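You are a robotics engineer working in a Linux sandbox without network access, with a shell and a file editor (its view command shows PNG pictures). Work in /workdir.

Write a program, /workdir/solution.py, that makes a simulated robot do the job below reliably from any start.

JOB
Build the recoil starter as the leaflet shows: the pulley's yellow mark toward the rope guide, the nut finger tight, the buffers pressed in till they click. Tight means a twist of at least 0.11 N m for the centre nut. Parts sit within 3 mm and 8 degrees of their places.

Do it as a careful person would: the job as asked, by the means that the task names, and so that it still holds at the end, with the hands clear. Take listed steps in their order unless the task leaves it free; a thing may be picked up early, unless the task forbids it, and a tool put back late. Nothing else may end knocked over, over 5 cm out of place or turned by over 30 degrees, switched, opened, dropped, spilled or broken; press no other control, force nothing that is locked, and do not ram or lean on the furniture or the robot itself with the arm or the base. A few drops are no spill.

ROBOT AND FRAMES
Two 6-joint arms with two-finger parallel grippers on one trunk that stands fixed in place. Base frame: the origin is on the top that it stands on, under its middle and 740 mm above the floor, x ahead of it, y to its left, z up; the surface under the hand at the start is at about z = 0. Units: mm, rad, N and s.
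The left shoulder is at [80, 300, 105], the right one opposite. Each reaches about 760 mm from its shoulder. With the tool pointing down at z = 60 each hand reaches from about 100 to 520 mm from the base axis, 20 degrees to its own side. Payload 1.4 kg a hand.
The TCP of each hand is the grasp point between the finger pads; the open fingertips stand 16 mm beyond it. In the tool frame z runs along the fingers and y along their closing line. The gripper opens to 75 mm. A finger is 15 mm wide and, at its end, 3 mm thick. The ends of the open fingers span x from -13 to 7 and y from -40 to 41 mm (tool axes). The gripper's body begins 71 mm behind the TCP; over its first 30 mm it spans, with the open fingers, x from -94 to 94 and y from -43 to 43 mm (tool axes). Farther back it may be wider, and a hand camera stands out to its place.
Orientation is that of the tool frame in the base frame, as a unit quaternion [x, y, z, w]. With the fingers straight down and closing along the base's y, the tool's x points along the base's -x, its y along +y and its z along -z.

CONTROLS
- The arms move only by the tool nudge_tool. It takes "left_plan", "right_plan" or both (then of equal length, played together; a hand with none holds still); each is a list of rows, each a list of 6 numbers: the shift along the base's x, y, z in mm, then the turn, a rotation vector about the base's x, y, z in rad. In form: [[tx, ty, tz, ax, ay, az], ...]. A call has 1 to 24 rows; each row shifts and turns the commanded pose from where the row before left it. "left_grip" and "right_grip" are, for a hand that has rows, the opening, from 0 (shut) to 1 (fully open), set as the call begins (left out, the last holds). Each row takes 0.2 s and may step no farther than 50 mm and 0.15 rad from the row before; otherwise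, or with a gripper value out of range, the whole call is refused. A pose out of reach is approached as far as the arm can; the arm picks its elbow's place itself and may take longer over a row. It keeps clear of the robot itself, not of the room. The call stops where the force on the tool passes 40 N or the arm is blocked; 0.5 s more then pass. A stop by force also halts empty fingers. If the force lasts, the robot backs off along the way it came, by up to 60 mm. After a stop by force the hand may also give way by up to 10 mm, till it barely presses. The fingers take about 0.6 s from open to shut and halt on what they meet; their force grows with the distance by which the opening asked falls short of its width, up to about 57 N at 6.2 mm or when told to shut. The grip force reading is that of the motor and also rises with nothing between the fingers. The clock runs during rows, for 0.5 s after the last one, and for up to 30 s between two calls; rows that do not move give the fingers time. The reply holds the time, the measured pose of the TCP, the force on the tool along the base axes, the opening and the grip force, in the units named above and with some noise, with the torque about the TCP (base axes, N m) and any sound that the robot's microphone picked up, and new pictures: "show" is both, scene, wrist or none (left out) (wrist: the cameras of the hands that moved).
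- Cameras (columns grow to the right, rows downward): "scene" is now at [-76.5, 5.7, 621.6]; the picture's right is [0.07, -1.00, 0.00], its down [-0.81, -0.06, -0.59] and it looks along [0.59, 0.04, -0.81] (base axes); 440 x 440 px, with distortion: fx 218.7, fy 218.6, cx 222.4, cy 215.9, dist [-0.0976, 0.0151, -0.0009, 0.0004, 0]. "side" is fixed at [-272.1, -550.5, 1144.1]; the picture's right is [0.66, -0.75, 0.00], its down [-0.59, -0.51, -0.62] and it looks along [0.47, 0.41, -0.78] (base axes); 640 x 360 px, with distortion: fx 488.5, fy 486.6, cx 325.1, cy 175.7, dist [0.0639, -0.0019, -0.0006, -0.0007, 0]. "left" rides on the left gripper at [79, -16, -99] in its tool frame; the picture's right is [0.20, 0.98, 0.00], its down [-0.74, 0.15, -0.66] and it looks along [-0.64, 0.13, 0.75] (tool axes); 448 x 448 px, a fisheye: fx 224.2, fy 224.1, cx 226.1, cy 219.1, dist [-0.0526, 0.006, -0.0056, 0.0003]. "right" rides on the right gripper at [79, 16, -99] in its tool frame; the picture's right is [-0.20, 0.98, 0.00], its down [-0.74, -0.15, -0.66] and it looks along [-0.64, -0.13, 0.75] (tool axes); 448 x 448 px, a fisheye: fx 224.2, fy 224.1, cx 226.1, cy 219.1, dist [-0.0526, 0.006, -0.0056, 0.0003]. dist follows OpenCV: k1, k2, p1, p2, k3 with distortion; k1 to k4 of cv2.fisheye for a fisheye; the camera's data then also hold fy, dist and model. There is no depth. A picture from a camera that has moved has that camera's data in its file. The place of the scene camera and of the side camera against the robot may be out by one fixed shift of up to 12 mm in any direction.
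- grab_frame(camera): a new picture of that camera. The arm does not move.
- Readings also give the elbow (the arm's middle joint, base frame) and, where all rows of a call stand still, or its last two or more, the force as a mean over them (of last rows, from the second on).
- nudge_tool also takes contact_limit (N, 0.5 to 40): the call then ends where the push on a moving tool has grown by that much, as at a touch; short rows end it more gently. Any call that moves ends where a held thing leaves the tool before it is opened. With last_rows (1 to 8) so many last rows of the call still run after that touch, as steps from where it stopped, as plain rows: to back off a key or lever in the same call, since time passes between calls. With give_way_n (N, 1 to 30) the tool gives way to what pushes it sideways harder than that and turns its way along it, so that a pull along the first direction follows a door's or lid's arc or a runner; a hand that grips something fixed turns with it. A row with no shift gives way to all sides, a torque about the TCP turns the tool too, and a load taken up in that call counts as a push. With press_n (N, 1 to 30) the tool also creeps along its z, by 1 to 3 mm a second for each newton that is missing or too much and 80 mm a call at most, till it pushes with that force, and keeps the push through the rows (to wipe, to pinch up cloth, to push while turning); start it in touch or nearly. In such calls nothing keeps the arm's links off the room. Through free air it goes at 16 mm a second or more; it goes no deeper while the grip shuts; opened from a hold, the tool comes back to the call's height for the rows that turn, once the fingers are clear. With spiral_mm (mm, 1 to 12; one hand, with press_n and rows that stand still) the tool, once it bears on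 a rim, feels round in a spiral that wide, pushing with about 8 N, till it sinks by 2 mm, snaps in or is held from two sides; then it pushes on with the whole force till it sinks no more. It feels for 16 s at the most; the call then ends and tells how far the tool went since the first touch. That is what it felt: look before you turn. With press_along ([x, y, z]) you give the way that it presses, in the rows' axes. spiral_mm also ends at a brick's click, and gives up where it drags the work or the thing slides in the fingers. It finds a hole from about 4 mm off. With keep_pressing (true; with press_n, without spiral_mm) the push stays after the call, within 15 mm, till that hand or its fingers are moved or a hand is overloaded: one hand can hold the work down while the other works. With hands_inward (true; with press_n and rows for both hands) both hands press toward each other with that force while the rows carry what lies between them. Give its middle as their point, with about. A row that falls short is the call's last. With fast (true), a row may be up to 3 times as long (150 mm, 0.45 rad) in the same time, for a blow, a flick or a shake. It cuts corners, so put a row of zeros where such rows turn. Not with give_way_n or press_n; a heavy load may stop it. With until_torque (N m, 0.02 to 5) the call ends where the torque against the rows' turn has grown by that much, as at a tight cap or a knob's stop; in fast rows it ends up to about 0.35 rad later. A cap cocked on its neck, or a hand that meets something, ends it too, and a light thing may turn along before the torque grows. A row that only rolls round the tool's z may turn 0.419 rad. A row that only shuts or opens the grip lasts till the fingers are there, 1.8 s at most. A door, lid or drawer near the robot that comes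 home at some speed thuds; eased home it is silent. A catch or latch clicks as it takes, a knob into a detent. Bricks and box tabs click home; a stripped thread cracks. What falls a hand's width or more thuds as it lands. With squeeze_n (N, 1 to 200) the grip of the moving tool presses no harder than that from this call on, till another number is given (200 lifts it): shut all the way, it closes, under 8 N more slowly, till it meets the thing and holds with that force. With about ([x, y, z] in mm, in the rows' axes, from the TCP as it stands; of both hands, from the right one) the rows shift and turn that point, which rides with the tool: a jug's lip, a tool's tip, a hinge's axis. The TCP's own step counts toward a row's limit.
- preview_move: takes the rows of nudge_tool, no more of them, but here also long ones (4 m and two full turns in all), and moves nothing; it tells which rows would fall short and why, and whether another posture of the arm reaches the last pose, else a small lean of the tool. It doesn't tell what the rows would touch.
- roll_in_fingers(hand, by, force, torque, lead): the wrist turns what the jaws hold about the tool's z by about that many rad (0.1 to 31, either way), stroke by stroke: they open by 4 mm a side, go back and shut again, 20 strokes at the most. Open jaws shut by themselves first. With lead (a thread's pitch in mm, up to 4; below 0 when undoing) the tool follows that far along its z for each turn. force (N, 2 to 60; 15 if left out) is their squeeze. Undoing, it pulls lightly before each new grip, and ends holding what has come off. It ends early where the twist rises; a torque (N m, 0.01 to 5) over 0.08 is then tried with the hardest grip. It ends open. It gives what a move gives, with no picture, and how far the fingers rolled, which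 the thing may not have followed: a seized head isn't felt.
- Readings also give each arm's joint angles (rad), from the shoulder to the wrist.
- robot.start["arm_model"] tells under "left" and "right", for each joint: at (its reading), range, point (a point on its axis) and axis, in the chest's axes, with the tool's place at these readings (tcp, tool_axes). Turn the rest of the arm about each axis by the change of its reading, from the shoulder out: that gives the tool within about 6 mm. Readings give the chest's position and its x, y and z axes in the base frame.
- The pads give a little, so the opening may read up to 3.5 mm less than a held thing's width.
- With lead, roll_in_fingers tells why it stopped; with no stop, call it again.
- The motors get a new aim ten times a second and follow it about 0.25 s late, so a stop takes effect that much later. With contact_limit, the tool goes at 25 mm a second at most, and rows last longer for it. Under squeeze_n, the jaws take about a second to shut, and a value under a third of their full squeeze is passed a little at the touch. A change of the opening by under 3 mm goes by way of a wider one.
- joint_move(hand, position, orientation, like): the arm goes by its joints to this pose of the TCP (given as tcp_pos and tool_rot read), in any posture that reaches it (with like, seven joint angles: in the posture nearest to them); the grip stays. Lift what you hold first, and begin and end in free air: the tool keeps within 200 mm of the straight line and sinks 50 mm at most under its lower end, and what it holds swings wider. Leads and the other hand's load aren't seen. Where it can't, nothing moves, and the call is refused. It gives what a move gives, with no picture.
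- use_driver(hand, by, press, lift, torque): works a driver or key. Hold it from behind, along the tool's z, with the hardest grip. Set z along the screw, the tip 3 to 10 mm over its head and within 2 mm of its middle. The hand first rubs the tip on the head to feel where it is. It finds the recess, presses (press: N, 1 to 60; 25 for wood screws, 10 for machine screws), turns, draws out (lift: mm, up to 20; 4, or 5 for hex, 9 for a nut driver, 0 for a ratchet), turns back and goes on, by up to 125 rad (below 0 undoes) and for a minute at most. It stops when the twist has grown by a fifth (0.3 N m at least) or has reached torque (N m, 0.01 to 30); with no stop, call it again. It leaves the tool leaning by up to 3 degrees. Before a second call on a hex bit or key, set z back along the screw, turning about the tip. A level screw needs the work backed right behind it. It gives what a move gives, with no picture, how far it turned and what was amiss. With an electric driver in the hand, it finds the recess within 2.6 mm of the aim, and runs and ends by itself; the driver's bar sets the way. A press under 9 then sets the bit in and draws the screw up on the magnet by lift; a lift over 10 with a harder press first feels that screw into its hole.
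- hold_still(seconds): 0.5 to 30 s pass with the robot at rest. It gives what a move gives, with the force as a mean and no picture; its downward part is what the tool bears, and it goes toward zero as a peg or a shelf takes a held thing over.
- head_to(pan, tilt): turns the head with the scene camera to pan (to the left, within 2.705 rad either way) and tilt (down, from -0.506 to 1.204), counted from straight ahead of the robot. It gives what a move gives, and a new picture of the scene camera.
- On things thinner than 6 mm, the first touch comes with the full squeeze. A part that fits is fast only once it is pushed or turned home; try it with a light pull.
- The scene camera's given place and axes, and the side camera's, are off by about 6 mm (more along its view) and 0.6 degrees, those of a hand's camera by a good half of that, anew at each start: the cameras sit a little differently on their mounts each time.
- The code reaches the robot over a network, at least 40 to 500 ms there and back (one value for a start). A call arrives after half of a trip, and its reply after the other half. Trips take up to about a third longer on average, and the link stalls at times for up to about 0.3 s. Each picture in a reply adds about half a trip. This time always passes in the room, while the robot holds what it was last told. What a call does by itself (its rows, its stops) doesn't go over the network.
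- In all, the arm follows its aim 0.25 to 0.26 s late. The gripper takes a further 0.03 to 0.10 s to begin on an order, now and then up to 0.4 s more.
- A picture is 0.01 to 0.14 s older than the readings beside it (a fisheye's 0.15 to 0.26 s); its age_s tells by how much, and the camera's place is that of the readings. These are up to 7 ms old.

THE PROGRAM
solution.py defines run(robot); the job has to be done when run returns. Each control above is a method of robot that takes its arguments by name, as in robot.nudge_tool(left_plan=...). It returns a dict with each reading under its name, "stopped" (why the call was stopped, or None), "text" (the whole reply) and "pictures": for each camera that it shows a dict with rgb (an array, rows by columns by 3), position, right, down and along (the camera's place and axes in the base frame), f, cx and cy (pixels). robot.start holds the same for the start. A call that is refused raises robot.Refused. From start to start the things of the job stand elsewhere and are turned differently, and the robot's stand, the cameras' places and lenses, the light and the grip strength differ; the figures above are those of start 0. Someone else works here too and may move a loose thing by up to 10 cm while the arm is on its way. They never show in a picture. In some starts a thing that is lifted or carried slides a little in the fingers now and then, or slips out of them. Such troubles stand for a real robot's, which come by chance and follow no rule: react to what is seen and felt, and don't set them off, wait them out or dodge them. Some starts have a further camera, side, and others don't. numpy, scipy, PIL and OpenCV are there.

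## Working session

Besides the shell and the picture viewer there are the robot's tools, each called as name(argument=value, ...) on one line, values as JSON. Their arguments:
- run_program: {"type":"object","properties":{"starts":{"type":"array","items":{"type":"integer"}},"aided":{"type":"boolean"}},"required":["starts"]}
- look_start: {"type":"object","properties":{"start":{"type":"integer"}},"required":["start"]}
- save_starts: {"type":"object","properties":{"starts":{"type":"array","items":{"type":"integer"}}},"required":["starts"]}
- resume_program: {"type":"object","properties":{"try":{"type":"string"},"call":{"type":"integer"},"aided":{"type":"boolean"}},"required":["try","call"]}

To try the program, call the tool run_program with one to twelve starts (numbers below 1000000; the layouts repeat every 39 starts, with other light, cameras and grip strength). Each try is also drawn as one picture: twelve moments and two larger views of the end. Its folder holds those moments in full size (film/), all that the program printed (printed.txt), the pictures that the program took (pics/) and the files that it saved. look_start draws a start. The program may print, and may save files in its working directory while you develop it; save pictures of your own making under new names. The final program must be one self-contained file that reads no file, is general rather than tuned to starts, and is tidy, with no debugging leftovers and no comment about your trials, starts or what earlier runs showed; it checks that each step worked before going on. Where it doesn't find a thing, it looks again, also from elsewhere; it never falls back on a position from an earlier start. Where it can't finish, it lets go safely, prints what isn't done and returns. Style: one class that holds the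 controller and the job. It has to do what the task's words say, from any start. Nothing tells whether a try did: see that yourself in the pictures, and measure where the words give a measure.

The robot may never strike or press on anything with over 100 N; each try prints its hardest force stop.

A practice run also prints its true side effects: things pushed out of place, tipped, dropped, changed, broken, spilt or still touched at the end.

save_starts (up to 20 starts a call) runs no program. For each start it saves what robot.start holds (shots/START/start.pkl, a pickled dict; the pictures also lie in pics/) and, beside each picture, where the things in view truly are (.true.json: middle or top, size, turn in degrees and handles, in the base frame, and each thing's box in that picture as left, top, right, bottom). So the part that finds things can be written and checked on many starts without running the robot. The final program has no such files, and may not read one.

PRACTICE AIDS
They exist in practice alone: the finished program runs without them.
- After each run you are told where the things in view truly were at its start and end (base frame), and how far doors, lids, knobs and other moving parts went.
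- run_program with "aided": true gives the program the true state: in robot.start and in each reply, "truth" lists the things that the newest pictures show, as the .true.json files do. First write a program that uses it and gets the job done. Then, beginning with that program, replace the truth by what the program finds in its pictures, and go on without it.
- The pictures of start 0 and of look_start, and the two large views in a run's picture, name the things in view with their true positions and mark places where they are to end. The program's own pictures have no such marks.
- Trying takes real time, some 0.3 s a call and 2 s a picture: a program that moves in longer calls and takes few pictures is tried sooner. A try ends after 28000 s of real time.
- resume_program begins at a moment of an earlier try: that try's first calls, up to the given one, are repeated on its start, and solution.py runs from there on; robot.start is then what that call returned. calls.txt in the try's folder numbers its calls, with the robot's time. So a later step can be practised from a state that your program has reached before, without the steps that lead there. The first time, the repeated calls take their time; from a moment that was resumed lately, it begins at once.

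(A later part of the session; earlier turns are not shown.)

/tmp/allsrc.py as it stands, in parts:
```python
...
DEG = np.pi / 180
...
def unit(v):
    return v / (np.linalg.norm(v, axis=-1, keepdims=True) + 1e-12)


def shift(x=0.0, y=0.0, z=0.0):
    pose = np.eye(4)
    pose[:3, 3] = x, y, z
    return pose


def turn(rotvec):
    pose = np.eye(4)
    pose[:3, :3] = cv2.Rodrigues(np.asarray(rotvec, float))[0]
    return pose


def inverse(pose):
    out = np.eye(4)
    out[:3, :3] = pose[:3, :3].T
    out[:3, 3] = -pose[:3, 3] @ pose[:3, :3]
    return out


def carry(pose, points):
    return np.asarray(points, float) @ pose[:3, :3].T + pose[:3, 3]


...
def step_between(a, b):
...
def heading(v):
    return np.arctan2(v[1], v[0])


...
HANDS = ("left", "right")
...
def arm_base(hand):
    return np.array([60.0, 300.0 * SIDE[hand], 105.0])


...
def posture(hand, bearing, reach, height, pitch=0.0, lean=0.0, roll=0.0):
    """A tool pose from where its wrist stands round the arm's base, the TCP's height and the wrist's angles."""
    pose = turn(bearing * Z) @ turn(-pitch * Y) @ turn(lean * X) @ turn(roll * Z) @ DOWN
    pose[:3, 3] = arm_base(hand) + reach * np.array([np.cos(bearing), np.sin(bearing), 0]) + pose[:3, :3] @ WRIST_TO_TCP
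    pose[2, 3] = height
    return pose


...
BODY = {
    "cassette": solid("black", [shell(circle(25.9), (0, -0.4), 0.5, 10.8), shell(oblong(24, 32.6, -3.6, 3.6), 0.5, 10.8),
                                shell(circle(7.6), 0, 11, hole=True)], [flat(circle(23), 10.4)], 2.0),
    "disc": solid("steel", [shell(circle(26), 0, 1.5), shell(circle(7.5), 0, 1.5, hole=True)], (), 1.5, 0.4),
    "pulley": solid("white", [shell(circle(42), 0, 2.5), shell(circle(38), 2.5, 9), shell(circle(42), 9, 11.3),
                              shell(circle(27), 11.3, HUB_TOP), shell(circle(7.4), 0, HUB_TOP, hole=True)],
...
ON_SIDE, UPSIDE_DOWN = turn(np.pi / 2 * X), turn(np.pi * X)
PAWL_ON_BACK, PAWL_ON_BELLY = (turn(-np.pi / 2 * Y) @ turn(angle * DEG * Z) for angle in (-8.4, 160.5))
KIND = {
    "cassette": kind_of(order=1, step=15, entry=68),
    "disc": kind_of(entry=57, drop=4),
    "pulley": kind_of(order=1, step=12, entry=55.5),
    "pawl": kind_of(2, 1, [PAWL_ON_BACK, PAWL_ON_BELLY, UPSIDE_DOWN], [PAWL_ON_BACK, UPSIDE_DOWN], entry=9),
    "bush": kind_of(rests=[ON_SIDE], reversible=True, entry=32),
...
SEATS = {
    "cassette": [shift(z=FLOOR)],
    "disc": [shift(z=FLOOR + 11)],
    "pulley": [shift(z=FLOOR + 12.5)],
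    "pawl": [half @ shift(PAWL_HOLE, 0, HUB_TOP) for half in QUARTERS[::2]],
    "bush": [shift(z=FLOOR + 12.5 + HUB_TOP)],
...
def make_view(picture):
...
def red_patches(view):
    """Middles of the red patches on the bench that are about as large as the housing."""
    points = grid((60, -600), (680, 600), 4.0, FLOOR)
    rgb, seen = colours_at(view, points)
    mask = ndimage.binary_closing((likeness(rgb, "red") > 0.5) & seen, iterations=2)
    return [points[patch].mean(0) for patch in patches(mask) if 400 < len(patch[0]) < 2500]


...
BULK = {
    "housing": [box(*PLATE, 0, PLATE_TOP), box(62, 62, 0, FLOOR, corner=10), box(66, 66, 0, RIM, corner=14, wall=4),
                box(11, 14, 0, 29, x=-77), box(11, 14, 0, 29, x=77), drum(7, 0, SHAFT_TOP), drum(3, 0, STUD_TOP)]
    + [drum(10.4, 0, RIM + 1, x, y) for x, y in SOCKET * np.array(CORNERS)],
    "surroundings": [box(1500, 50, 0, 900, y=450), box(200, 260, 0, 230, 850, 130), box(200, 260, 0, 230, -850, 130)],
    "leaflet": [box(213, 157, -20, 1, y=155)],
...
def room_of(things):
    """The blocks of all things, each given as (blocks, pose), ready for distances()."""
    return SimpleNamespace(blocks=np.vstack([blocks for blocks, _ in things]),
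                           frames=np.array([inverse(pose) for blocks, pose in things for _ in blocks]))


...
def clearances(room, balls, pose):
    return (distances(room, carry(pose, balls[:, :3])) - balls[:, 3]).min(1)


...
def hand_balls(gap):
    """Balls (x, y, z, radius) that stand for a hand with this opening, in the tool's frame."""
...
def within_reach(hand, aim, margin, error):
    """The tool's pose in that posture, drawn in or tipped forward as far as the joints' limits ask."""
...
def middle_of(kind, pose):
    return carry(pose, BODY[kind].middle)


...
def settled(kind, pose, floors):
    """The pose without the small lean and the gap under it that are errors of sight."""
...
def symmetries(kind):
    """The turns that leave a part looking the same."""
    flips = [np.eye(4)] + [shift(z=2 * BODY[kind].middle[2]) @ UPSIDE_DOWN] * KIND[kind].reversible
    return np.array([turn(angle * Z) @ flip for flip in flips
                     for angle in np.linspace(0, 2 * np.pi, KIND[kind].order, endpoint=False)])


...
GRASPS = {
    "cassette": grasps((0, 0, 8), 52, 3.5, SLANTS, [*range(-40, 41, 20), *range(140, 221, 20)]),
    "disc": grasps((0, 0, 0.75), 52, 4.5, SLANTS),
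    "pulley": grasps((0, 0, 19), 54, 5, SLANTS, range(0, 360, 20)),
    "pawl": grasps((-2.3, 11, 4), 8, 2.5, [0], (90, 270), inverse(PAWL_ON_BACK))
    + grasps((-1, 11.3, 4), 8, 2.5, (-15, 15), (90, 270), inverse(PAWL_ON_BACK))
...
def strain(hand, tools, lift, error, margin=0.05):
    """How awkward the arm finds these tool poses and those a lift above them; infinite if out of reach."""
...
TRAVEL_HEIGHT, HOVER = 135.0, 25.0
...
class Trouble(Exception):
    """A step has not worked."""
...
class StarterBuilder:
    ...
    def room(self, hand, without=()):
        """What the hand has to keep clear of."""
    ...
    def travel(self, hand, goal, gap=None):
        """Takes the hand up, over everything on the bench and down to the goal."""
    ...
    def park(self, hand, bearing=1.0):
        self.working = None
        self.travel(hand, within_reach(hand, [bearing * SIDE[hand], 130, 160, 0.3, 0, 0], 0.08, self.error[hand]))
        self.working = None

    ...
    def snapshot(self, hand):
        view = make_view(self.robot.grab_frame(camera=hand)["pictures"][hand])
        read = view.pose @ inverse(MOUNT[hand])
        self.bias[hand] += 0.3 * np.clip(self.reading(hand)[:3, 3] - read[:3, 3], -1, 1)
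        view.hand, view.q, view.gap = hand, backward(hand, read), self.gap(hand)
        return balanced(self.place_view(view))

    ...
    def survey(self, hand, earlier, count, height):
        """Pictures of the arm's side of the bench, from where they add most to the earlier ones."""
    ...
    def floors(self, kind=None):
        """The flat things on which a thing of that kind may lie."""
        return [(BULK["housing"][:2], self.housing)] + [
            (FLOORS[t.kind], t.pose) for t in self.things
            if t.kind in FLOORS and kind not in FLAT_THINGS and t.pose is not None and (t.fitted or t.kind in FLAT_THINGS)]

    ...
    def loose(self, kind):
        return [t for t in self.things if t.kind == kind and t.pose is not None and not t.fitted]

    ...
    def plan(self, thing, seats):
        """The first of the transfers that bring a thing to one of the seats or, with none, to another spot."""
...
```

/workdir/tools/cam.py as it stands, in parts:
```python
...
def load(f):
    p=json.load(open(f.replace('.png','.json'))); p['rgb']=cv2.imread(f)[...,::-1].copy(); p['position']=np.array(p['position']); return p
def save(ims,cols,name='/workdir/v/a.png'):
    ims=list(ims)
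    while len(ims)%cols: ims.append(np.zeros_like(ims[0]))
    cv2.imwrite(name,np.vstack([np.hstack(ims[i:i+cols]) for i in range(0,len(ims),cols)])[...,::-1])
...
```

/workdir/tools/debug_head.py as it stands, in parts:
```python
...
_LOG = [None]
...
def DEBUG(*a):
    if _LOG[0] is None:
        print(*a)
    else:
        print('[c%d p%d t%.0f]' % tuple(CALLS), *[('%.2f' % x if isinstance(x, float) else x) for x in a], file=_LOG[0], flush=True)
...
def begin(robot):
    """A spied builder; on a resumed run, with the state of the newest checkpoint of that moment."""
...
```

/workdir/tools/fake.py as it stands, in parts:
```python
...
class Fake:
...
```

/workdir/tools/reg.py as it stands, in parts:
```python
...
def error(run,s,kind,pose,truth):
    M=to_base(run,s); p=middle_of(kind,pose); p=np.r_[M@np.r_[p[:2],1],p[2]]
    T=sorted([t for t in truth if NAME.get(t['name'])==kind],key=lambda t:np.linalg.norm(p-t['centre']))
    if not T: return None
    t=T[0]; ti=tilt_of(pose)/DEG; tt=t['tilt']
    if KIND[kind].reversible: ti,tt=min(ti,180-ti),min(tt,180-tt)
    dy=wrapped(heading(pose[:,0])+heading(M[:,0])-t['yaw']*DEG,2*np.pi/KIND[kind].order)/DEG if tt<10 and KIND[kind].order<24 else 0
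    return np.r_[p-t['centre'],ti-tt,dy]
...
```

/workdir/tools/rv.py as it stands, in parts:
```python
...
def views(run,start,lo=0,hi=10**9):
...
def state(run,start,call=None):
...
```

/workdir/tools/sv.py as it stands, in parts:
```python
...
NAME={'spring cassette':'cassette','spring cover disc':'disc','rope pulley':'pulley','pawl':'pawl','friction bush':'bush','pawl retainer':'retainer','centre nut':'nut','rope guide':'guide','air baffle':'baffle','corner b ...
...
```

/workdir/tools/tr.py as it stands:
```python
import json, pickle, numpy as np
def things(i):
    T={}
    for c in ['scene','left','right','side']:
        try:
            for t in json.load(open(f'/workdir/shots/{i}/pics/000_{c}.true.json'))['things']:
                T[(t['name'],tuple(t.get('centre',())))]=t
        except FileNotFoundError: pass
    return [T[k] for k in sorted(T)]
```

```bash
cd /workdir; cat tools/rv.py tools/sv.py tools/fake.py | head -90; ls runs | awk -F_ '{print $1}' | uniq -c | tr '\n' ' '; du -sh runs; df -h . | tail -1; ./py -c "
from tr import *
for t in things(7): print(t['name'],t.get('centre'),t.get('yaw'),t.get('tilt'),t.get('size'))
"
```

```text
from dev import *
from PIL import Image
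def rdir(run,start): return '/workdir/runs/%03d_start%d'%(run,start)
def views(run,start,lo=0,hi=10**9):
    d=rdir(run,start); out=[]; f=open(d+'/views.pkl','rb')
    files=sorted([p for p in glob.glob(d+'/pics/*.png') if '_left' in p or '_right' in p],key=lambda p:int(os.path.basename(p).split('_')[0]))
    while True:
        try: out.append(SimpleNamespace(**pickle.load(f)))
        except EOFError: break
    files=files[len(files)-len(out):]; out=[v for v in out if lo<=v.call<=hi]
    for v in out:
        v.rgb=np.array(Image.open(files[v.n]).convert('RGB')); del v.png
        v.blockers=[(FINGER[s],v.tool@shift(y=s*v.gap/2)) for s in(-1,1)]
    return out
def state(run,start,call=None):
    fs=sorted(glob.glob(rdir(run,start)+'/ck_*'),key=lambda p:int(p.split('ck_')[1].split('_')[0]))
    if call is not None: fs=[p for p in fs if int(p.split('ck_')[1].split('_')[0])<=call] or fs[:1]
    from fake import Fake
    b=StarterBuilder(Fake(start%39)); vars(b).update(pickle.load(open(fs[-1],'rb'))['state'])
    for h in HANDS: b.robot.r[h+'_tcp_pos']=b.command[h][:3,3]+b.bias[h]; b.robot.r[h+'_tool_rot']=Rotation.from_matrix(b.command[h][:3,:3]).as_quat()
    for t in b.things: vars(t).setdefault("merit",0)
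    b.reply=b.robot.r; return b
from dev import *
from tr import things
SV=[0,1,2,3,6,12,16,21,26,27,31,33]
NAME={'spring cassette':'cassette','spring cover disc':'disc','rope pulley':'pulley','pawl':'pawl','friction bush':'bush','pawl retainer':'retainer','centre nut':'nut','rope guide':'guide','air baffle':'baffle','corner buffer':'buffer','shim board':'shim board','starter parts board':'parts board'}
def loadsv(i,f=None):
    S=pickle.load(open(f or f'data/sv{i}.pkl','rb'))
    class R: start=pickle.load(open(f'shots/{i%39}/start.pkl','rb'))
    b=StarterBuilder(R); vars(b).update({k:v for k,v in S['state'].items() if k in('error','sightings','mount','housing','bias')}); return b,[unpack(d) for d in S['views']]
def compare(b,T,show=True):
    T=[t for t in T if t['name'] in NAME]; A=[];B=[]
    def near(t,f=lambda p:p):
        c=[(np.linalg.norm(f(middle_of(x.kind,x.pose))[:2]-t['centre'][:2]),k) for k,x in enumerate(b.things) if x.kind==NAME[t['name']] and x.pose is not None]
        return b.things[min(c)[1]] if c and min(c)[0]<35 else None
    for t in T:
        x=near(t)
        if x: A.append(middle_of(x.kind,x.pose)[:2]); B.append(t['centre'][:2])
    M=cv2.estimateAffinePartial2D(np.float32(A),np.float32(B),ransacReprojThreshold=3)[0]; f=lambda p:np.r_[M@np.r_[p[:2],1],p[2]]; out=[]
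    for t in T:
        x=near(t,f); k=NAME[t['name']]
        if not x: out.append('MISS-%s%s'%(k,[round(y.score,2) for y in b.things if y.kind==k and y.pose is not None])); continue
        d=f(middle_of(k,x.pose))-t['centre']; ti=tilt_of(x.pose)/DEG; tt=t['tilt']
        if KIND[k].reversible: ti,tt=min(ti,180-ti),min(tt,180-tt)
        dy=wrapped(heading(x.pose[:,0])+heading(M[:,0])-t['yaw']*DEG,2*np.pi/KIND[k].order)/DEG if tt<10 and KIND[k].order<24 else 0
        bad=np.linalg.norm(d)>3 or abs(ti-tt)>4 or abs(dy)>4
        out.append('%s%02d'%(k[:3],x.score*100)+('<%s t%.0f/%d y%.0f>'%(d.round().astype(int),ti,tt,dy) if bad else ''))
    return ' '.join(out)
if __name__=='__main__':
    import dev; dev._LOG[0]=open('v/log.txt','w')
    for i in map(int,sys.argv[1:]) if sys.argv[1:] else SV:
        b,V=loadsv(i); t=time.time(); DEBUG('START',i); b.find_leaflet(V); b.take_stock(V); print(i,'%.0fs'%(time.time()-t),compare(b,things(i%39)),flush=True)
from dev import *
class Fake:
    class Refused(Exception): pass
    def __init__(s,i): s.start=pickle.load(open(f'/workdir/shots/{i}/start.pkl','rb')); s.r=dict(s.start); s.n=0
    def nudge_tool(s,**k):
        for h in HANDS:
            T=shift(*s.r[h+'_tcp_pos']); T[:3,:3]=Rotation.from_quat(s.r[h+'_tool_rot']).as_matrix()
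            for r in k.get(h+'_plan',[]): T=stepped(T,np.array(r)); s.n+=1; assert leeway(backward(h,T))>0
            s.r[h+'_tcp_pos']=T[:3,3].tolist(); s.r[h+'_tool_rot']=Rotation.from_matrix(T[:3,:3]).as_quat().tolist()
        s.r['stopped']=None; return s.r
      1 004       1 005       1 006       4 007       4 008      12 009       1 010       4 011       4 012       1 013       1 014       1 015       1 016       1 017       1 018       1 019       1 020       1 021       1 022       1 023       1 024       1 025       1 026       1 027       1 028       1 029       1 030       1 031       6 032       1 033      12 034       1 035       1 036       1 037 1.4G	runs
/dev/vda        252G  3.2G   79G   4% /
air baffle [465.0, -476.0, 8.0] 72.0 0 [132.0, 132.0, 15.0]
centre nut [343.0, -432.0, 6.0] -171.0 0 [14.0, 16.0, 12.0]
corner buffer [168.0, -59.0, 11.0] 29.0 0 [19.0, 19.0, 21.0]
corner buffer [381.0, -259.0, 11.0] 156.0 0 [19.0, 19.0, 21.0]
corner buffer [476.0, -103.0, 11.0] -4.0 0 [19.0, 19.0, 21.0]
corner buffer [479.0, -177.0, 11.0] 8.0 0 [19.0, 19.0, 21.0]
friction bush [135.0, -317.0, 5.0] -140.0 180 [20.0, 20.0, 9.0]
pawl [119.0, -462.0, 4.0] 54.0 90 [12.0, 24.0, 17.0]
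pawl [154.0, -194.0, 4.0] 69.0 90 [12.0, 24.0, 17.0]
pawl retainer [444.0, 28.0, 6.0] 36.0 0 [48.0, 48.0, 11.0]
rope guide [377.0, -352.0, 9.0] 40.0 0 [20.0, 15.0, 18.0]
rope pulley [340.0, 155.0, 13.0] 34.0 0 [84.0, 84.0, 26.0]
spring cassette [225.0, 172.0, 6.0] -132.0 0 [59.0, 52.0, 11.0]
spring cover disc [315.0, -7.0, 19.0] -76.0 0 [52.0, 52.0, 2.0]
starter leaflet [633.0, -119.0, 133.0] -87.0 0 [420.0, 193.0, 265.0]
starter parts board [229.0, -383.0, 12.0] -83.0 0 [180.0, 112.0, 24.0]
```

```bash
cd /workdir; cat > /tmp/yaw.py <<'E'
from rv import *
from tr import things
from sv import NAME
for s in (0,1,6,12,21,26,27,31):
    try: b=state(34,s,0)
    except Exception as e: print(s,e); continue
    for t in things(s):
        k=NAME.get(t['name'])
        if k and 20<t['tilt']<160:
            c=[x for x in b.things if x.kind==k and x.pose is not None and np.linalg.norm(middle_of(k,x.pose)[:2]-t['centre'][:2])<30]
            if c:
                p=c[0].pose; print(s,k,t['yaw'],t['tilt'],[ (int(heading(p[:,j])/DEG),round(float(p[2,j]),1)) for j in range(3)])
E
./py /tmp/yaw.py; ./py -c "
import json
d=json.load(open('shots/7/pics/000_scene.true.json')); print(d.keys()); print([t for t in d['things'] if 'centre' not in t or 'hous' in t['name']]); print({k:v for k,v in d.items() if k!='things'})
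from tr import things
import collections
print(collections.Counter(t['name'] for i in range(39) for t in things(i)))"
```

```text
0 buffer -29.0 90 [(-28, 0.0), (67, 1.0), (-118, 0.0)]
0 pawl 96.0 90 [(96, 1.0), (-82, 0.1), (7, -0.0)]
0 pawl -99.0 90 [(-104, 1.0), (80, 0.1), (170, -0.0)]
1 pawl -83.0 90 [(-84, 1.0), (96, 0.1), (-173, -0.0)]
1 pawl 92.0 90 [(92, 1.0), (-85, 0.1), (4, -0.0)]
6 pawl 116.0 90 [(112, 1.0), (-64, 0.1), (25, -0.0)]
6 pawl -55.0 90 [(-55, 1.0), (125, 0.1), (-144, -0.0)]
12 nut -155.0 90 [(93, -1.0), (-156, -0.0), (113, 0.0)]
12 pawl -14.0 90 [(-12, 1.0), (167, 0.1), (-102, -0.0)]
12 pawl 23.0 90 [(24, 1.0), (-157, 0.1), (-67, 0.0)]
21 pawl 119.0 90 [(120, 1.0), (-60, 0.1), (29, 0.0)]
21 pawl -81.0 90 [(-81, 1.0), (100, 0.1), (-169, -0.0)]
26 list index out of range
27 pawl -96.0 90 [(-93, 1.0), (86, 0.1), (176, -0.0)]
27 pawl -79.0 90 [(-81, 1.0), (100, 0.1), (-169, -0.0)]
31 bush 0.0 90 [(-179, -0.0), (-94, 1.0), (90, 0.0)]
31 pawl -46.0 90 [(-45, 1.0), (136, 0.1), (-133, -0.0)]
31 pawl 1.0 90 [(1, 1.0), (-178, 0.1), (-88, 0.0)]
dict_keys(['time_s', 'things'])
[]
{'time_s': 0.0}
Counter({'corner buffer': 156, 'pawl': 77, 'air baffle': 39, 'pawl retainer': 39, 'rope guide': 39, 'rope pulley': 39, 'spring cassette': 39, 'spring cover disc': 39, 'centre nut': 38, 'friction bush': 37, 'base gasket': 23, 'starter parts board': 22, 'shim board': 15, 'gasket board': 9, 'starter leaflet': 7, 'cylinder barrel': 4, 'copper head gasket': 1, 'cylinder head': 1})
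```

```bash
cd /workdir; cat > tools/feas.py <<'E'
"""./py tools/feas.py [starts]: plans the whole job on true layouts, with a fake robot"""
from rv import *
from tr import things
from fake import Fake
import dev
def layout(i):
    R=Fake(i); R.r['text']=''; b=StarterBuilder(R); b.reply=R.r
    p=red_patches(make_view(R.start['pictures']['scene']))[0]
    T=things(i); b.housing=shift(*p[:2])@turn((-90 if i!=16 else -90)*DEG*Z)
    for f in glob.glob(f'/workdir/runs/03[4-9]_start{i}/survey.pkl')+glob.glob(f'/workdir/runs/0[4-9]?_start{i}/survey.pkl'): b.housing=pickle.load(open(f,'rb'))['state']['housing']
    b.leaflet=b.leaflet[1:4]
    for t in T:
        k=NAME.get(t['name'])
        if not k: continue
        x=next((x for x in b.things if x.kind==k and x.pose is None),None)
        if x is None: continue
        ti,y=t['tilt'],t['yaw']*DEG
        if ti<45: pose=turn(y*Z)
        elif ti>135: pose=turn(y*Z)@UPSIDE_DOWN
        elif k=='pawl': pose=PAWL_ON_BACK; pose=turn((y+np.pi-heading(pose[:,1]))*Z)@pose
        elif k=='nut': pose=KIND[k].rests[1]; pose=turn((y-heading(pose[:,1]))*Z)@pose
        else: pose=turn(y*Z)@ON_SIDE
        pose=pose.copy(); pose[:3,3]=0; pose[:3,3]=np.array(t['centre'])-middle_of(k,pose); x.pose=pose; x.score=.8
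    return b
def play(i,kinds=None):
    b=layout(i); out=[]
    for h in HANDS: b.park(h,0); b.park(h)
    for k in SEATS:
        for t in b.loose(k):
            n=0; t0=time.time(); hs=''; worst=0; at=middle_of(k,t.pose)[:2].round().astype(int).tolist()
            try:
                while not kinds or k in kinds:
                    seats=b.seats(t); way=b.plan(t,seats); n+=1; hs+=way.hand[0]
                    b.travel(way.hand,shift(z=HOVER)@t.pose@way.grasp,way.gaps[0])
                    b.held=SimpleNamespace(part=t,hand=way.hand,pose=inverse(way.grasp),gap=0,width=way.width); b.reply[way.hand+'_finger_gap']=way.width
                    b.travel(way.hand,shift(z=KIND[k].entry+16 if way.role=='seat' else HOVER)@way.target@way.grasp)
                    b.held=None; t.pose=way.rest
                    if way.role=='seat': break
                    if n>5: raise Trouble('loop')
                if n>1+(k=='pawl'): out.append(f'{k}:{hs}')
            except Trouble as e:
                b.held=None; out.append(f'**{k}{at}:{hs}:{e}**')
            t.pose=None; t.pose=b.seats(t)[0]; t.fitted=True
    return out
if __name__=='__main__':
    dev._LOG[0]=open('v/log.txt','w'); K=os.environ.get('K')
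    for i in map(int,sys.argv[1:]) if sys.argv[1:] else range(39):
        t=time.time(); DEBUG('START',i); o=play(i,K and K.split(',')); print(i,'%.0fs'%(time.time()-t),*o,flush=True)
E
timeout 570 ./py tools/feas.py
```

```text
0 17s **buffer[359, -116]::there is no way to take the buffer** **buffer[433, -21]::there is no way to take the buffer**
1 13s **pawl[128, -213]::there is no way to take the pawl**
2 13s guide:llTraceback (most recent call last):
  File "/workdir/tools/feas.py", line 48, in <module>
    t=time.time(); DEBUG('START',i); o=play(i,K and K.split(',')); print(i,'%.0fs'%(time.time()-t),*o,flush=True)
                                       ~~~~^^^^^^^^^^^^^^^^^^^^^^
  File "/workdir/tools/feas.py", line 27, in play
    for h in HANDS: b.park(h,0); b.park(h)
                    ~~~~~~^^^^^
  File "/tmp/allsrc.py", line 1279, in park
    self.travel(hand, within_reach(hand, [bearing * SIDE[hand], 130, 160, 0.3, 0, 0], 0.08, self.error[hand]))
    ~~~~~~~~~~~^^^^^^^^^^^^^^^^^^^^^^^^^^^^^^^^^^^^^^^^^^^^^^^^^^^^^^^^^^^^^^^^^^^^^^^^^^^^^^^^^^^^^^^^^^^^^^^
  File "/tmp/allsrc.py", line 1240, in travel
    path = self.clear_route(hand, goal, self.gap(hand) if late or not gap else gap)
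  File "/tmp/allsrc.py", line 1267, in clear_route
    raise NoWay("there is no clear way")
dev.NoWay: there is no clear way
```

```bash
cd /workdir; python3 - <<'E'
s=open('tools/feas.py').read()
s=s.replace("    for h in HANDS: b.park(h,0); b.park(h)\n","")
s=s.replace("    p=red_patches(","    for h in HANDS: b.park(h,0); b.park(h)\n    p=red_patches(")
open('tools/feas.py','w').write(s)
E
cat > feas <<'E'
#!/bin/bash
cd /workdir; ./py -c "import dev"; (./py tools/feas.py $(seq 0 2 38) > /tmp/f0 2>&1 & ./py tools/feas.py $(seq 1 2 38) > /tmp/f1 2>&1; wait); sort -n /tmp/f0 /tmp/f1 | sed 's/there is no way to take the [a-z]*/NOWAY/g'
E
chmod +x feas; timeout 570 ./feas
```

```text
  cost = 3 / margin + 1 / min(clear, 4) + 2 / (bulk + 1) - 0.5
/tmp/allsrc.py:1076: RuntimeWarning: divide by zero encountered in scalar divide
0 16s **buffer[359, -116]::NOWAY** **buffer[433, -21]::NOWAY**
1 11s **pawl[128, -213]::NOWAY**
2 14s guide:ll
3 11s **pawl[136, 254]::NOWAY** bush:ll **buffer[180, 208]::NOWAY**
4 15s
5 11s
6 18s **buffer[179, -70]::NOWAY**
7 17s **bush[135, -317]::NOWAY**
8 13s
9 14s
10 18s **buffer[62, -118]:l:there is no clear way**
11 13s **pawl[161, -22]:ll:there is no clear way** **bush[497, -37]::NOWAY**
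12 15s **cassette[100, 33]:l:there is no clear way** **pawl[-9, -196]::NOWAY** nut:ll
13 14s **buffer[168, 80]::NOWAY**
14 16s
15 12s
16 10s **pawl[606, -379]::NOWAY**
17 15s
18 18s
19 13s **guide[478, 5]::NOWAY**
20 11s
21 17s
22 15s
23 14s
24 12s **pawl[148, -300]::NOWAY** **buffer[134, -243]::NOWAY** **buffer[554, -261]::NOWAY**
25 13s
26 12s **pawl[152, -281]::NOWAY** **buffer[245, -60]::NOWAY**
27 12s nut:rl **guide[162, 277]::NOWAY** **buffer[33, -75]:l:there is no clear way** **buffer[199, -18]::NOWAY**
28 20s
29 12s
30 14s **nut[409, -254]::NOWAY**
31 13s **bush[194, -89]::NOWAY**
32 18s nut:ll
33 11s
34 17s **nut[201, -100]::NOWAY** **buffer[129, -298]::NOWAY**
35 17s nut:rl **guide[159, 278]::NOWAY**
36 14s
37 14s **guide[407, 39]::NOWAY** **buffer[399, 19]::NOWAY**
38 12s
```

```bash
cd /workdir; cat > tools/why.py <<'E'
from rv import *
def names(b,t):
    n=[]
    th=[('bench',BULK['bench']),('pole',BULK['pole']),('Lbase',BULK['arm base']),('Rbase',BULK['arm base'])]+[('clutter',c[0]) for c in b.clutter]+[('housing',BULK['housing']),('surr',BULK['surroundings'])]+[('leaf',BULK['leaflet'])]*len(b.leaflet)+[(x.kind,BULK[x.kind]) for x in b.things if x.pose is not None and x is not t]
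    return ['%s%d'%(k,j) for k,bl in th for j in range(len(bl))]
def why(b,t):
    N=names(b,t); room=b.room(None,[t]); print(t.kind,middle_of(t.kind,t.pose).round(),'y',t.pose[:3,1],'z',t.pose[:3,2],'low %.1f'%carry(t.pose,BODY[t.kind].corners)[:,2].min())
    for h in HANDS:
        out=[]
        for j,g in enumerate(GRASPS[t.kind]):
            T=t.pose@symmetries(t.kind)@g.pose; T=T[T[:,2,2]<-0.6]
            if not len(T): continue
            s=strain(h,T,25,b.error[h],0.02); T=T[np.isfinite(s)]
            if not len(T): continue
            c=max((min((clearances(room,hand_balls(round(g.width+5)),shift(z=u)@x) for u in(1.5,8,18)),key=min) for x in T),key=min)
            out.append('%d:%.1f/%.1f@%s'%(j,s.min(),c.min(),N[c.argmin()]))
        print('  ',h,*out[:8])
E
cat > /tmp/w.py <<'E'
from feas import *
from why import why
import dev; dev._LOG[0]=open('v/log.txt','w')
for i,k,x,y in [(0,'buffer',359,-116),(0,'buffer',433,-21),(1,'pawl',128,-213),(3,'pawl',136,254),(3,'buffer',180,208),(6,'buffer',179,-70),(7,'bush',135,-317),(11,'bush',497,-37),(12,'pawl',-9,-196),(13,'buffer',168,80),(16,'pawl',606,-379),(19,'guide',478,5),(24,'pawl',148,-300),(24,'buffer',134,-243),(24,'buffer',554,-261),(26,'pawl',152,-281),(26,'buffer',245,-60),(27,'guide',162,277),(27,'buffer',199,-18),(30,'nut',409,-254),(31,'bush',194,-89),(34,'nut',201,-100),(34,'buffer',129,-298),(35,'guide',159,278),(37,'guide',407,39),(37,'buffer',399,19)]:
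    b=layout(i); t=min(b.loose(k),key=lambda t:np.linalg.norm(middle_of(k,t.pose)[:2]-[x,y]))
    for kk in SEATS:
        if kk==k: break
        for u in b.loose(kk): u.pose=None; u.pose=b.seats(u)[0]; u.fitted=True
    t.pose=settled(k,t.pose,b.floors(k)); print(i,end=' '); why(b,t)
E
./py /tmp/w.py
```

```text
0 buffer [ 359. -116.    9.] y [0. 0. 1.] z [-0.48 -0.87  0.  ] low 0.0
   left
   right 6:0.1/5.7@bench0
0 buffer [433. -21.  11.] y [-0.97 -0.24  0.  ] z [0. 0. 1.] low 0.5
   left 0:0.1/-2.6@housing2 1:0.1/-2.8@housing0 2:0.2/-4.1@housing7 3:0.1/-1.5@housing0 4:0.1/-1.7@housing2 5:0.1/-2.6@housing7
   right 0:0.1/-0.9@housing0 1:0.1/-2.1@housing0 2:0.1/-1.9@housing0 3:0.1/-1.5@housing0 4:0.1/-1.7@housing2 5:0.1/-1.7@housing0
1 pawl [ 128. -213.    4.] y [-0.12  0.98  0.15] z [-0.99 -0.12  0.  ] low 0.0
   left 5:0.1/-29.1@Rbase1 18:0.4/-22.6@Rbase1 21:0.2/-23.7@Rbase1
   right 0:0.0/-26.2@Rbase1 2:0.1/-15.4@Rbase1 3:0.1/-22.3@Rbase1 4:0.1/-36.6@Rbase1 17:0.5/-23.9@Rbase1 18:0.3/-22.6@Rbase1 19:0.2/-23.5@Rbase1 20:0.2/-23.5@Rbase1
3 pawl [136. 254.   4.] y [ 0.84 -0.52  0.15] z [0.53 0.85 0.  ] low 0.0
   left 0:0.0/-62.3@Lbase1 2:0.1/-36.7@Lbase1 3:0.1/-71.7@Lbase1 19:0.2/-8.0@bench0 20:0.2/-5.1@bench0 21:0.1/-5.0@bench0 29:0.2/-16.6@Lbase1
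   right 24:0.1/-30.1@Lbase1
3 buffer [180. 208.  11.] y [-0.99  0.16  0.  ] z [-0.  0. -1.] low 0.0
   left 8:0.1/3.0@bench0 9:0.0/3.0@bench0 10:0.1/3.4@bench0
   right 8:0.2/3.0@bench0 10:0.1/3.4@bench0
6 buffer [179. -70.  10.] y [0.68 0.73 0.  ] z [ 0.  0. -1.] low 0.0
   left 8:0.1/3.0@bench0 9:0.0/3.0@bench0 10:0.1/3.4@bench0
   right 8:0.1/3.0@bench0 9:0.0/3.0@bench0 10:0.1/3.4@bench0
7 bush [ 135. -317.    5.] y [-0.64  0.77  0.  ] z [-0.  0. -1.] low 0.0
   left
   right 0:0.1/-22.1@Rbase1 1:0.1/-22.3@Rbase1 2:0.1/-26.3@Rbase1 3:0.1/-34.5@Rbase1 4:0.1/-35.1@Rbase1 5:0.3/-51.7@Rbase1
11 bush [497. -37.   5.] y [-0.62 -0.79  0.  ] z [0. 0. 1.] low 0.5
   left 0:0.2/-2.0@baffle2 4:0.1/-2.0@baffle2 5:0.1/-1.8@baffle2
   right 0:0.1/-1.8@baffle2 1:0.1/-2.0@baffle2 2:0.3/-2.0@baffle2 4:0.1/-1.1@baffle0 5:0.1/-1.7@baffle2
12 pawl [  -9. -196.    4.] y [-0.96  0.24  0.15] z [-0.24 -0.97  0.  ] low 0.0
   left 2:0.5/-2.3@Rbase1 24:0.1/-9.0@pole0
   right 0:0.1/-17.6@Rbase1 2:0.2/-2.3@Rbase1 3:0.1/-19.7@Rbase1 4:0.1/-33.1@Rbase1 29:0.2/-20.4@pole1
13 buffer [168.  80.   9.] y [0. 0. 1.] z [-0.67 -0.74  0.  ] low 0.0
   left 6:2.9/-0.6@bench0 7:0.2/-7.4@pole0
   right 6:0.1/2.4@bench0
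16 pawl [ 606. -379.    4.] y [0.07 0.99 0.15] z [-1.    0.07  0.  ] low 0.0
   left
   right 16:0.2/-31.3@parts board0 17:0.2/-27.5@parts board0 18:0.2/-17.9@parts board0
19 guide [478.   5.   9.] y [-0.29 -0.96  0.  ] z [0. 0. 1.] low 0.0
   left 4:0.1/-23.7@nut0 5:0.1/-27.2@bush0
   right 4:0.1/-23.7@nut0 5:0.1/-27.2@bush0
24 pawl [ 148. -300.    4.] y [-0.1   0.98  0.15] z [-0.99 -0.1   0.  ] low 0.0
   left
   right 0:0.1/-29.8@Rbase1 1:0.1/-28.4@Rbase1 2:0.1/-22.2@Rbase1 3:0.1/-28.0@Rbase1 4:0.1/-17.9@Rbase1 5:0.1/-28.5@Rbase1 29:0.2/-14.9@parts board1
24 buffer [ 134. -243.   10.] y [0.83 0.56 0.  ] z [0. 0. 1.] low 0.0
   left 0:0.1/-16.4@Rbase1 4:0.1/-19.7@Rbase1 5:0.1/-8.4@Rbase1
   right 0:0.1/-4.7@Rbase1 1:0.1/-5.4@Rbase1 2:0.1/-8.9@Rbase1 3:0.1/-17.5@Rbase1 4:0.1/-19.3@Rbase1 5:0.2/-28.8@Rbase1
24 buffer [ 554. -261.   10.] y [ 0.96 -0.28  0.  ] z [0. 0. 1.] low 0.0
   left
   right 0:0.1/-10.5@leaf0 1:0.1/-10.6@leaf0 2:0.2/-10.7@leaf0 3:0.1/-13.8@leaf0 4:0.1/-6.5@leaf0 5:0.1/-5.8@leaf0
26 pawl [ 152. -281.    4.] y [-0.37  0.92  0.15] z [-0.93 -0.37  0.  ] low 0.0
   left
   right 0:0.1/-25.0@Rbase1 1:0.1/-21.5@Rbase1 2:0.1/-21.1@Rbase1 3:0.1/-24.7@Rbase1 4:0.1/-9.4@Rbase1 5:0.1/-24.9@Rbase1 29:0.2/-14.9@parts board1
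26 buffer [245. -60.   9.] y [0. 0. 1.] z [-1.   -0.03  0.  ] low 0.0
   left 6:0.1/5.7@bench0 7:0.1/5.3@bench0
   right 6:0.1/5.7@bench0 7:0.2/5.3@bench0
27 guide [162. 277.   9.] y [0.48 0.87 0.  ] z [0. 0. 1.] low 0.0
   left 0:0.1/-8.5@Lbase1 1:0.1/-35.9@Lbase1 2:0.0/-55.5@Lbase1 3:0.1/-70.7@Lbase1 4:0.1/-62.1@Lbase1 5:0.2/-54.8@Lbase1
   right
27 buffer [199. -18.  10.] y [-0.28  0.96  0.  ] z [-0.  0. -1.] low 0.0
   left 8:0.1/3.0@bench0 9:0.0/3.0@bench0 10:0.1/3.4@bench0
   right 8:0.1/3.0@bench0 9:0.0/3.0@bench0 10:0.1/3.4@bench0
30 nut [ 409. -254.   10.] y [0.73 0.68 0.  ] z [ 0.68 -0.73  0.  ] low 3.2
   left
   right 6:0.1/-2.0@baffle2 7:0.2/-1.9@baffle2
31 bush [194. -89.  10.] y [0. 0. 1.] z [ 0. -1.  0.] low 0.0
   left 6:0.1/-0.7@parts board0
   right 6:0.1/-5.0@parts board0 7:0.4/-10.2@bench0
34 nut [ 201. -100.    6.] y [0.97 0.26 0.  ] z [0. 0. 1.] low 0.0
   left 0:0.1/-7.2@housing0 1:0.1/-8.2@housing0 2:0.1/-7.8@housing0 3:0.0/-8.1@housing0 4:0.1/-7.4@housing0 5:0.1/-7.1@housing0
   right 0:0.1/-8.9@housing0 1:0.0/-8.7@housing0 2:0.0/-7.8@housing0 3:0.0/-8.1@housing0 4:0.1/-7.4@housing0 5:0.1/-7.1@housing0
34 buffer [ 129. -298.   10.] y [-1.    0.03  0.  ] z [0. 0. 1.] low 0.0
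   left 5:0.2/-36.4@Rbase1
   right 0:0.1/-27.2@Rbase1 1:0.1/-26.2@Rbase1 2:0.1/-27.6@Rbase1 3:0.1/-38.1@Rbase1 4:0.1/-42.1@Rbase1 5:1.1/-58.0@Rbase1
35 guide [159. 278.   9.] y [0.16 0.99 0.  ] z [0. 0. 1.] low 0.0
   left 0:0.1/-8.7@Lbase1 1:0.1/-36.8@Lbase1 2:0.1/-55.5@Lbase1 3:0.1/-73.2@Lbase1 4:0.1/-66.9@Lbase1 5:0.2/-63.3@Lbase1
   right
37 guide [407.  39.   9.] y [-0.6 -0.8  0. ] z [0. 0. 1.] low 0.0
   left 2:0.2/-0.4@buffer1 3:0.1/-3.5@nut0 4:0.1/-23.1@nut0 5:0.1/-24.6@retainer0
   right 0:0.2/-20.0@retainer0 1:0.1/-5.1@pawl2 2:0.2/-0.4@buffer1 3:0.3/-0.6@buffer1 4:0.2/-23.1@nut0 5:0.2/-24.6@retainer0
37 buffer [399.  19.  10.] y [-0.52 -0.86  0.  ] z [-0. -0. -1.] low 0.0
   left 8:0.1/3.0@bench0 9:0.1/3.0@bench0 10:0.1/3.4@bench0
   right 8:0.1/3.0@bench0 9:0.1/3.0@bench0 10:0.1/3.4@bench0
```

```bash
cd /workdir; cat tools/dev.py; cat > /tmp/base.py <<'E'
from rv import *
import dev
out=[]
for s in (1,7,12,27,31,3):
    for v in views(34,s):
        for h in HANDS:
            p=arm_base(h)*[1,1,0.5]; d=np.linalg.norm(v.pose[:3,3]-p); a=unit(p-v.pose[:3,3])@v.pose[:3,2]
            if a>0.78: out.append((d,s,v.call,h,v))
out.sort(key=lambda o:o[0])
print([(int(o[0]),)+o[1:4]+(o[4].hand,) for o in out[:40]])
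sel=out[:30:4][:8]
Image.fromarray(np.vstack([np.hstack([o[4].rgb for o in sel[k:k+4]]) for k in (0,4)])).save('v/a.png')
E
./py /tmp/base.py
```

```text
import sys,glob,pickle,os
sys.path.insert(0,'/workdir/tools')
_src=''.join(open(f).read() for f in sorted(glob.glob('/workdir/src/[a-y]_*.py'))); open('/tmp/allsrc.py','w').write(_src); exec(compile(_src,'/tmp/allsrc.py','exec'))
exec(open('/workdir/tools/debug_head.py').read())
import cam
from cam import save,lab
def overlay(view,body,pose,half=None,n=300,others=(),extra=()):
    c=pixels(view,carry(pose,body.middle))
    if half is None: half=max(12,1.15*np.abs(pixels(view,carry(pose,body.corners))-c).max())
    s=n/(2*half); M=np.array([[s,0,n/2-s*c[0]],[0,s,n/2-s*c[1]]])
    im=cv2.warpAffine(view.rgb,M,(n,n),flags=cv2.INTER_CUBIC)
    im=np.ascontiguousarray((255*(im/255.)**0.75).astype(np.uint8))
    for b,p in [(body,pose)]+list(extra):
        e=b.edges[outline(view,b,p,others)]
        for u in pixels(view,carry(p,e[:,0])): cv2.circle(im,tuple(np.int32((u*s+M[:,2])*16)),10,(0,255,255),-1,cv2.LINE_AA,4)
    return im
def ringfit(body,poses,views,key=None,reach=2):
    G={}
    for v,pose in zip(views,poses):
        i=outline(v,body,pose); e=body.edges[i]
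        if len(e)<4: continue
        uv,nm,g=drawn(v,e,pose); off,cl=edge_offsets(v,uv,nm,reach,body.colour); g=g@pose[:3,:3]
        for ee,gg,o,c,pt in zip(e,g,off,cl,body.painted[i]):
            out=unit((ee[2]+ee[3])*[1,1,0]) if not pt else ee[3]
            k=(key(ee[0]) if key else round(float(np.hypot(*ee[0,:2])),0),'side' if abs(ee[1,2])>0.3 else str(round(ee[0,2],1)),'paint' if pt else '')
            G.setdefault(k,[]).append((gg@out,gg[2],o,c))
    for k in sorted(G):
        a=np.array(G[k]); w=a[:,3].copy()
        if len(a)<8: continue
        for it in range(8):
            H=a[:,:2].T@(a[:,:2]*w[:,None])+np.eye(2)*0.5; x=np.linalg.solve(H,a[:,:2].T@(a[:,2]*w)); r=a[:,2]-a[:,:2]@x; w=a[:,3]/(1+(r/0.6)**2)
        print('  ',k,len(a),'out,z',x,'clear %.2f med %.2f'%(a[:,3].mean(),np.median(abs(r))))
[(295, 31, 26, 'left', 'left'), (298, 31, 24, 'left', 'left'), (300, 12, 62, 'right', 'right'), (312, 27, 55, 'right', 'right'), (314, 3, 31, 'left', 'left'), (315, 27, 59, 'right', 'right'), (315, 1, 66, 'left', 'left'), (316, 31, 56, 'right', 'right'), (317, 7, 24, 'right', 'right'), (317, 31, 35, 'left', 'left'), (318, 12, 36, 'left', 'left'), (318, 7, 63, 'left', 'left'), (318, 31, 33, 'left', 'left'), (318, 27, 32, 'left', 'left'), (319, 7, 65, 'left', 'left'), (319, 12, 34, 'left', 'left'), (320, 12, 57, 'right', 'right'), (320, 1, 24, 'right', 'right'), (321, 12, 59, 'right', 'right'), (356, 27, 277, 'left', 'right'), (365, 12, 299, 'right', 'left'), (365, 12, 283, 'right', 'left'), (370, 3, 33, 'left', 'left'), (373, 27, 57, 'right', 'right'), (373, 1, 68, 'left', 'left'), (378, 7, 67, 'left', 'left'), (440, 1, 46, 'right', 'left'), (448, 7, 46, 'right', 'left'), (449, 31, 53, 'left', 'right'), (460, 12, 54, 'left', 'right'), (466, 12, 272, 'left', 'right'),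 (471, 27, 52, 'left', 'right'), (471, 27, 407, 'left', 'right'), (471, 27, 298, 'left', 'right'), (472, 27, 285, 'left', 'right'), (480, 7, 113, 'right', 'left'), (484, 27, 42, 'left', 'right'), (485, 31, 43, 'left', 'right'), (486, 27, 423, 'right', 'left'), (488, 12, 44, 'left', 'right')]
```

View /workdir/v/a.png

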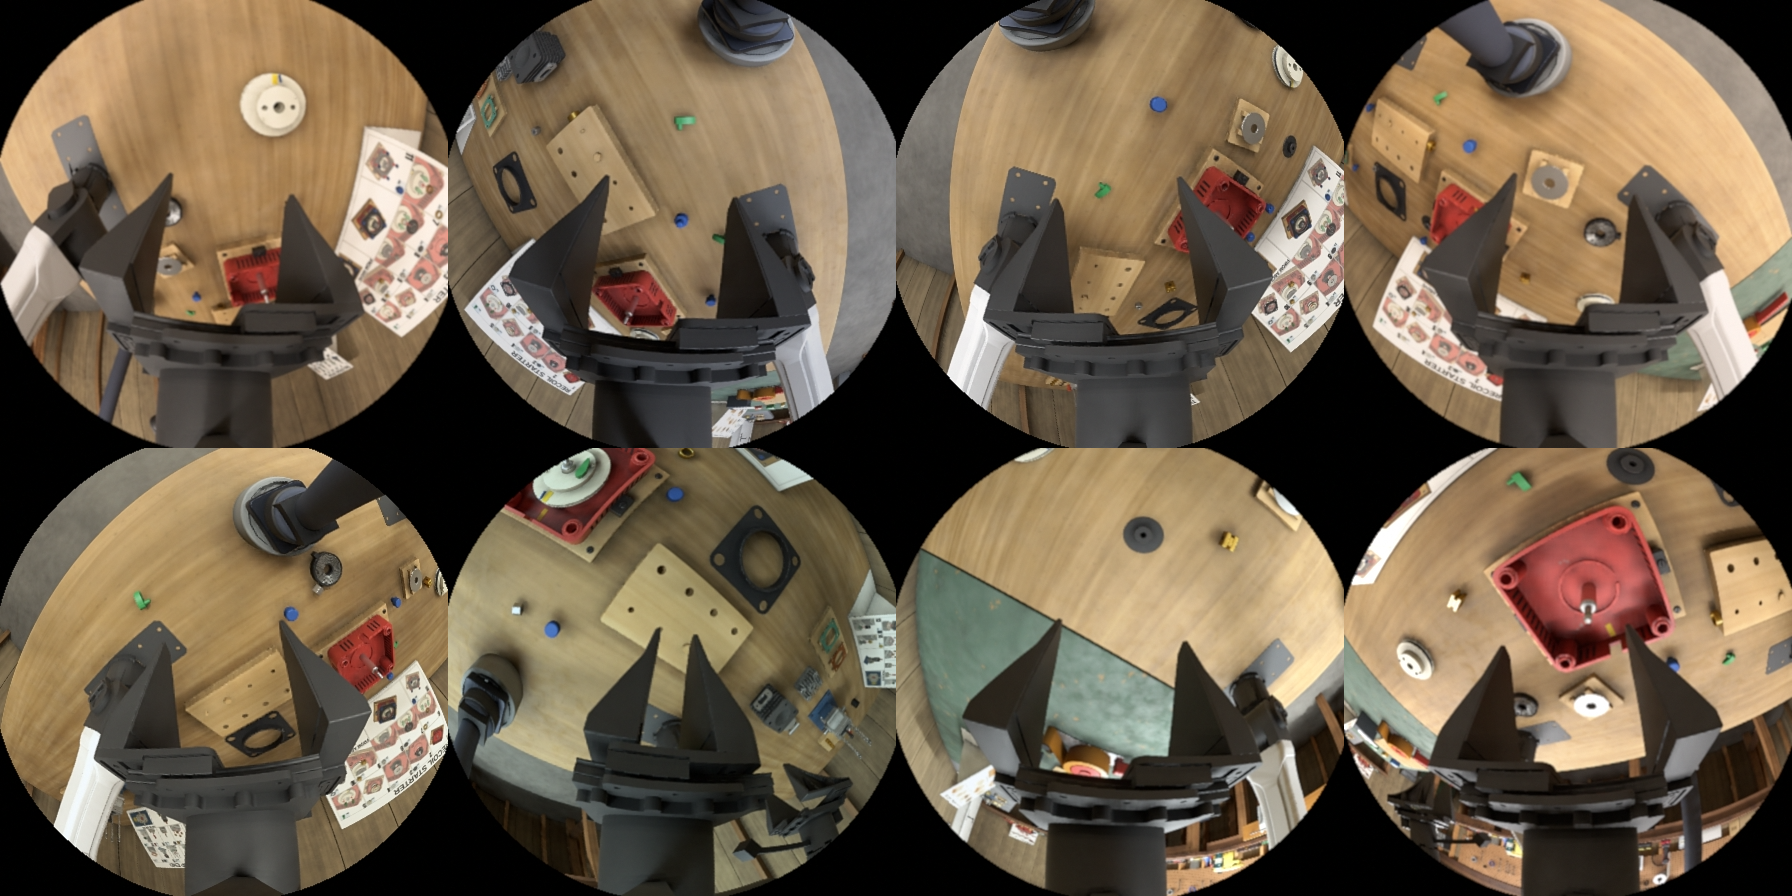

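```bash
cd /workdir; cat > mains/base.py <<'E'


def run(robot):
    R, b, resumed = begin(robot)
    for h in HANDS: b.park(h, 0)
    # left arm looks at the right base from the side
    b.room = lambda hand, without=(): room_of([(BULK["bench"], np.eye(4))])
    b.working = None
    for bearing, reach, height, pitch in ((-1.25, 280, 110, 0.9), (-1.05, 330, 130, 0.8)):
        b.working = 'left'
        b.travel('left', within_reach('left', [bearing, reach, height, pitch, 0, 0], 0.08, b.error['left']))
        b.snapshot('left')
    b.park('left', 0.5)
    h = 'right'
    def pre(poses):
        rows = []; cur = b.command[h]
        for p in poses:
            rows.append(step_between(cur, p).tolist()); cur = p
        return R.preview_move(**{h + '_plan': rows})
    for roll in (0, 1.57):
        ps = [posture(h, 0, r, 25, 0, 0, roll) for r in range(200, 50, -10)]
        o = pre(ps); DEBUG(roll, {k: v for k, v in o.items() if k != 'pictures'})
E
./build mains/base.py
```

```text
2080 solution.py
```

run_program(starts=[4], aided=true)

```text
start 4: the program ran to its end; ended at 19 s after 9 calls; force stops 0; side effects: none; picture: runs/038_start4/film.png
truly, at the start (base frame, mm): spring cassette middle [530.0, 226.0, 6.0], turned 73.0 degrees; spring cover disc middle [244.0, 136.0, 19.0], turned -108.0 degrees; rope pulley middle [361.0, 249.0, 13.0], turned -88.0 degrees; pawl middle [483.0, -163.0, 4.0], turned 28.0 degrees; pawl middle [465.0, -288.0, 4.0], turned 23.0 degrees; friction bush middle [179.0, -310.0, 5.0], turned 16.0 degrees; pawl retainer middle [371.0, 123.0, 6.0], turned -74.0 degrees; rope guide middle [467.0, 177.0, 9.0], turned 138.0 degrees; air baffle middle [466.0, -388.0, 8.0], turned 2.0 degrees; centre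 nut middle [236.0, -21.0, 6.0], turned 163.0 degrees; corner buffer middle [220.0, 50.0, 11.0], turned 157.0 degrees; corner buffer middle [176.0, -383.0, 11.0], turned -76.0 degrees; corner buffer middle [218.0, -118.0, 11.0], turned 26.0 degrees; corner buffer middle [300.0, -165.0, 11.0], turned 68.0 degrees; starter parts board middle [275.0, -285.0, 12.0], turned -90.0 degrees; shim board middle [244.0, 136.0, 9.0], turned -108.0 degrees
truly, at the end (base frame, mm): spring cassette middle [530.0, 226.0, 6.0], turned 73.0 degrees; spring cover disc middle [244.0, 136.0, 19.0], turned -108.0 degrees; rope pulley middle [361.0, 249.0, 13.0], turned -88.0 degrees; pawl middle [483.0, -163.0, 4.0], turned 28.0 degrees; pawl middle [465.0, -288.0, 4.0], turned 23.0 degrees; friction bush middle [179.0, -310.0, 5.0], turned 16.0 degrees; pawl retainer middle [371.0, 123.0, 6.0], turned -74.0 degrees; rope guide middle [467.0, 177.0, 9.0], turned 138.0 degrees; air baffle middle [466.0, -388.0, 8.0], turned 2.0 degrees; centre nut middle [236.0, -21.0, 6.0], turned 163.0 degrees; corner buffer middle [220.0, 50.0, 11.0], turned 157.0 degrees; corner buffer middle [176.0, -383.0, 11.0], turned -76.0 degrees; corner buffer middle [218.0, -118.0, 11.0], turned 26.0 degrees; corner buffer middle [300.0, -165.0, 11.0], turned 68.0 degrees; starter parts board middle [275.0, -285.0, 12.0], turned -90.0 degrees; cylinder barrel middle [255.0, -528.0, 30.0], turned -90.0 degrees
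```

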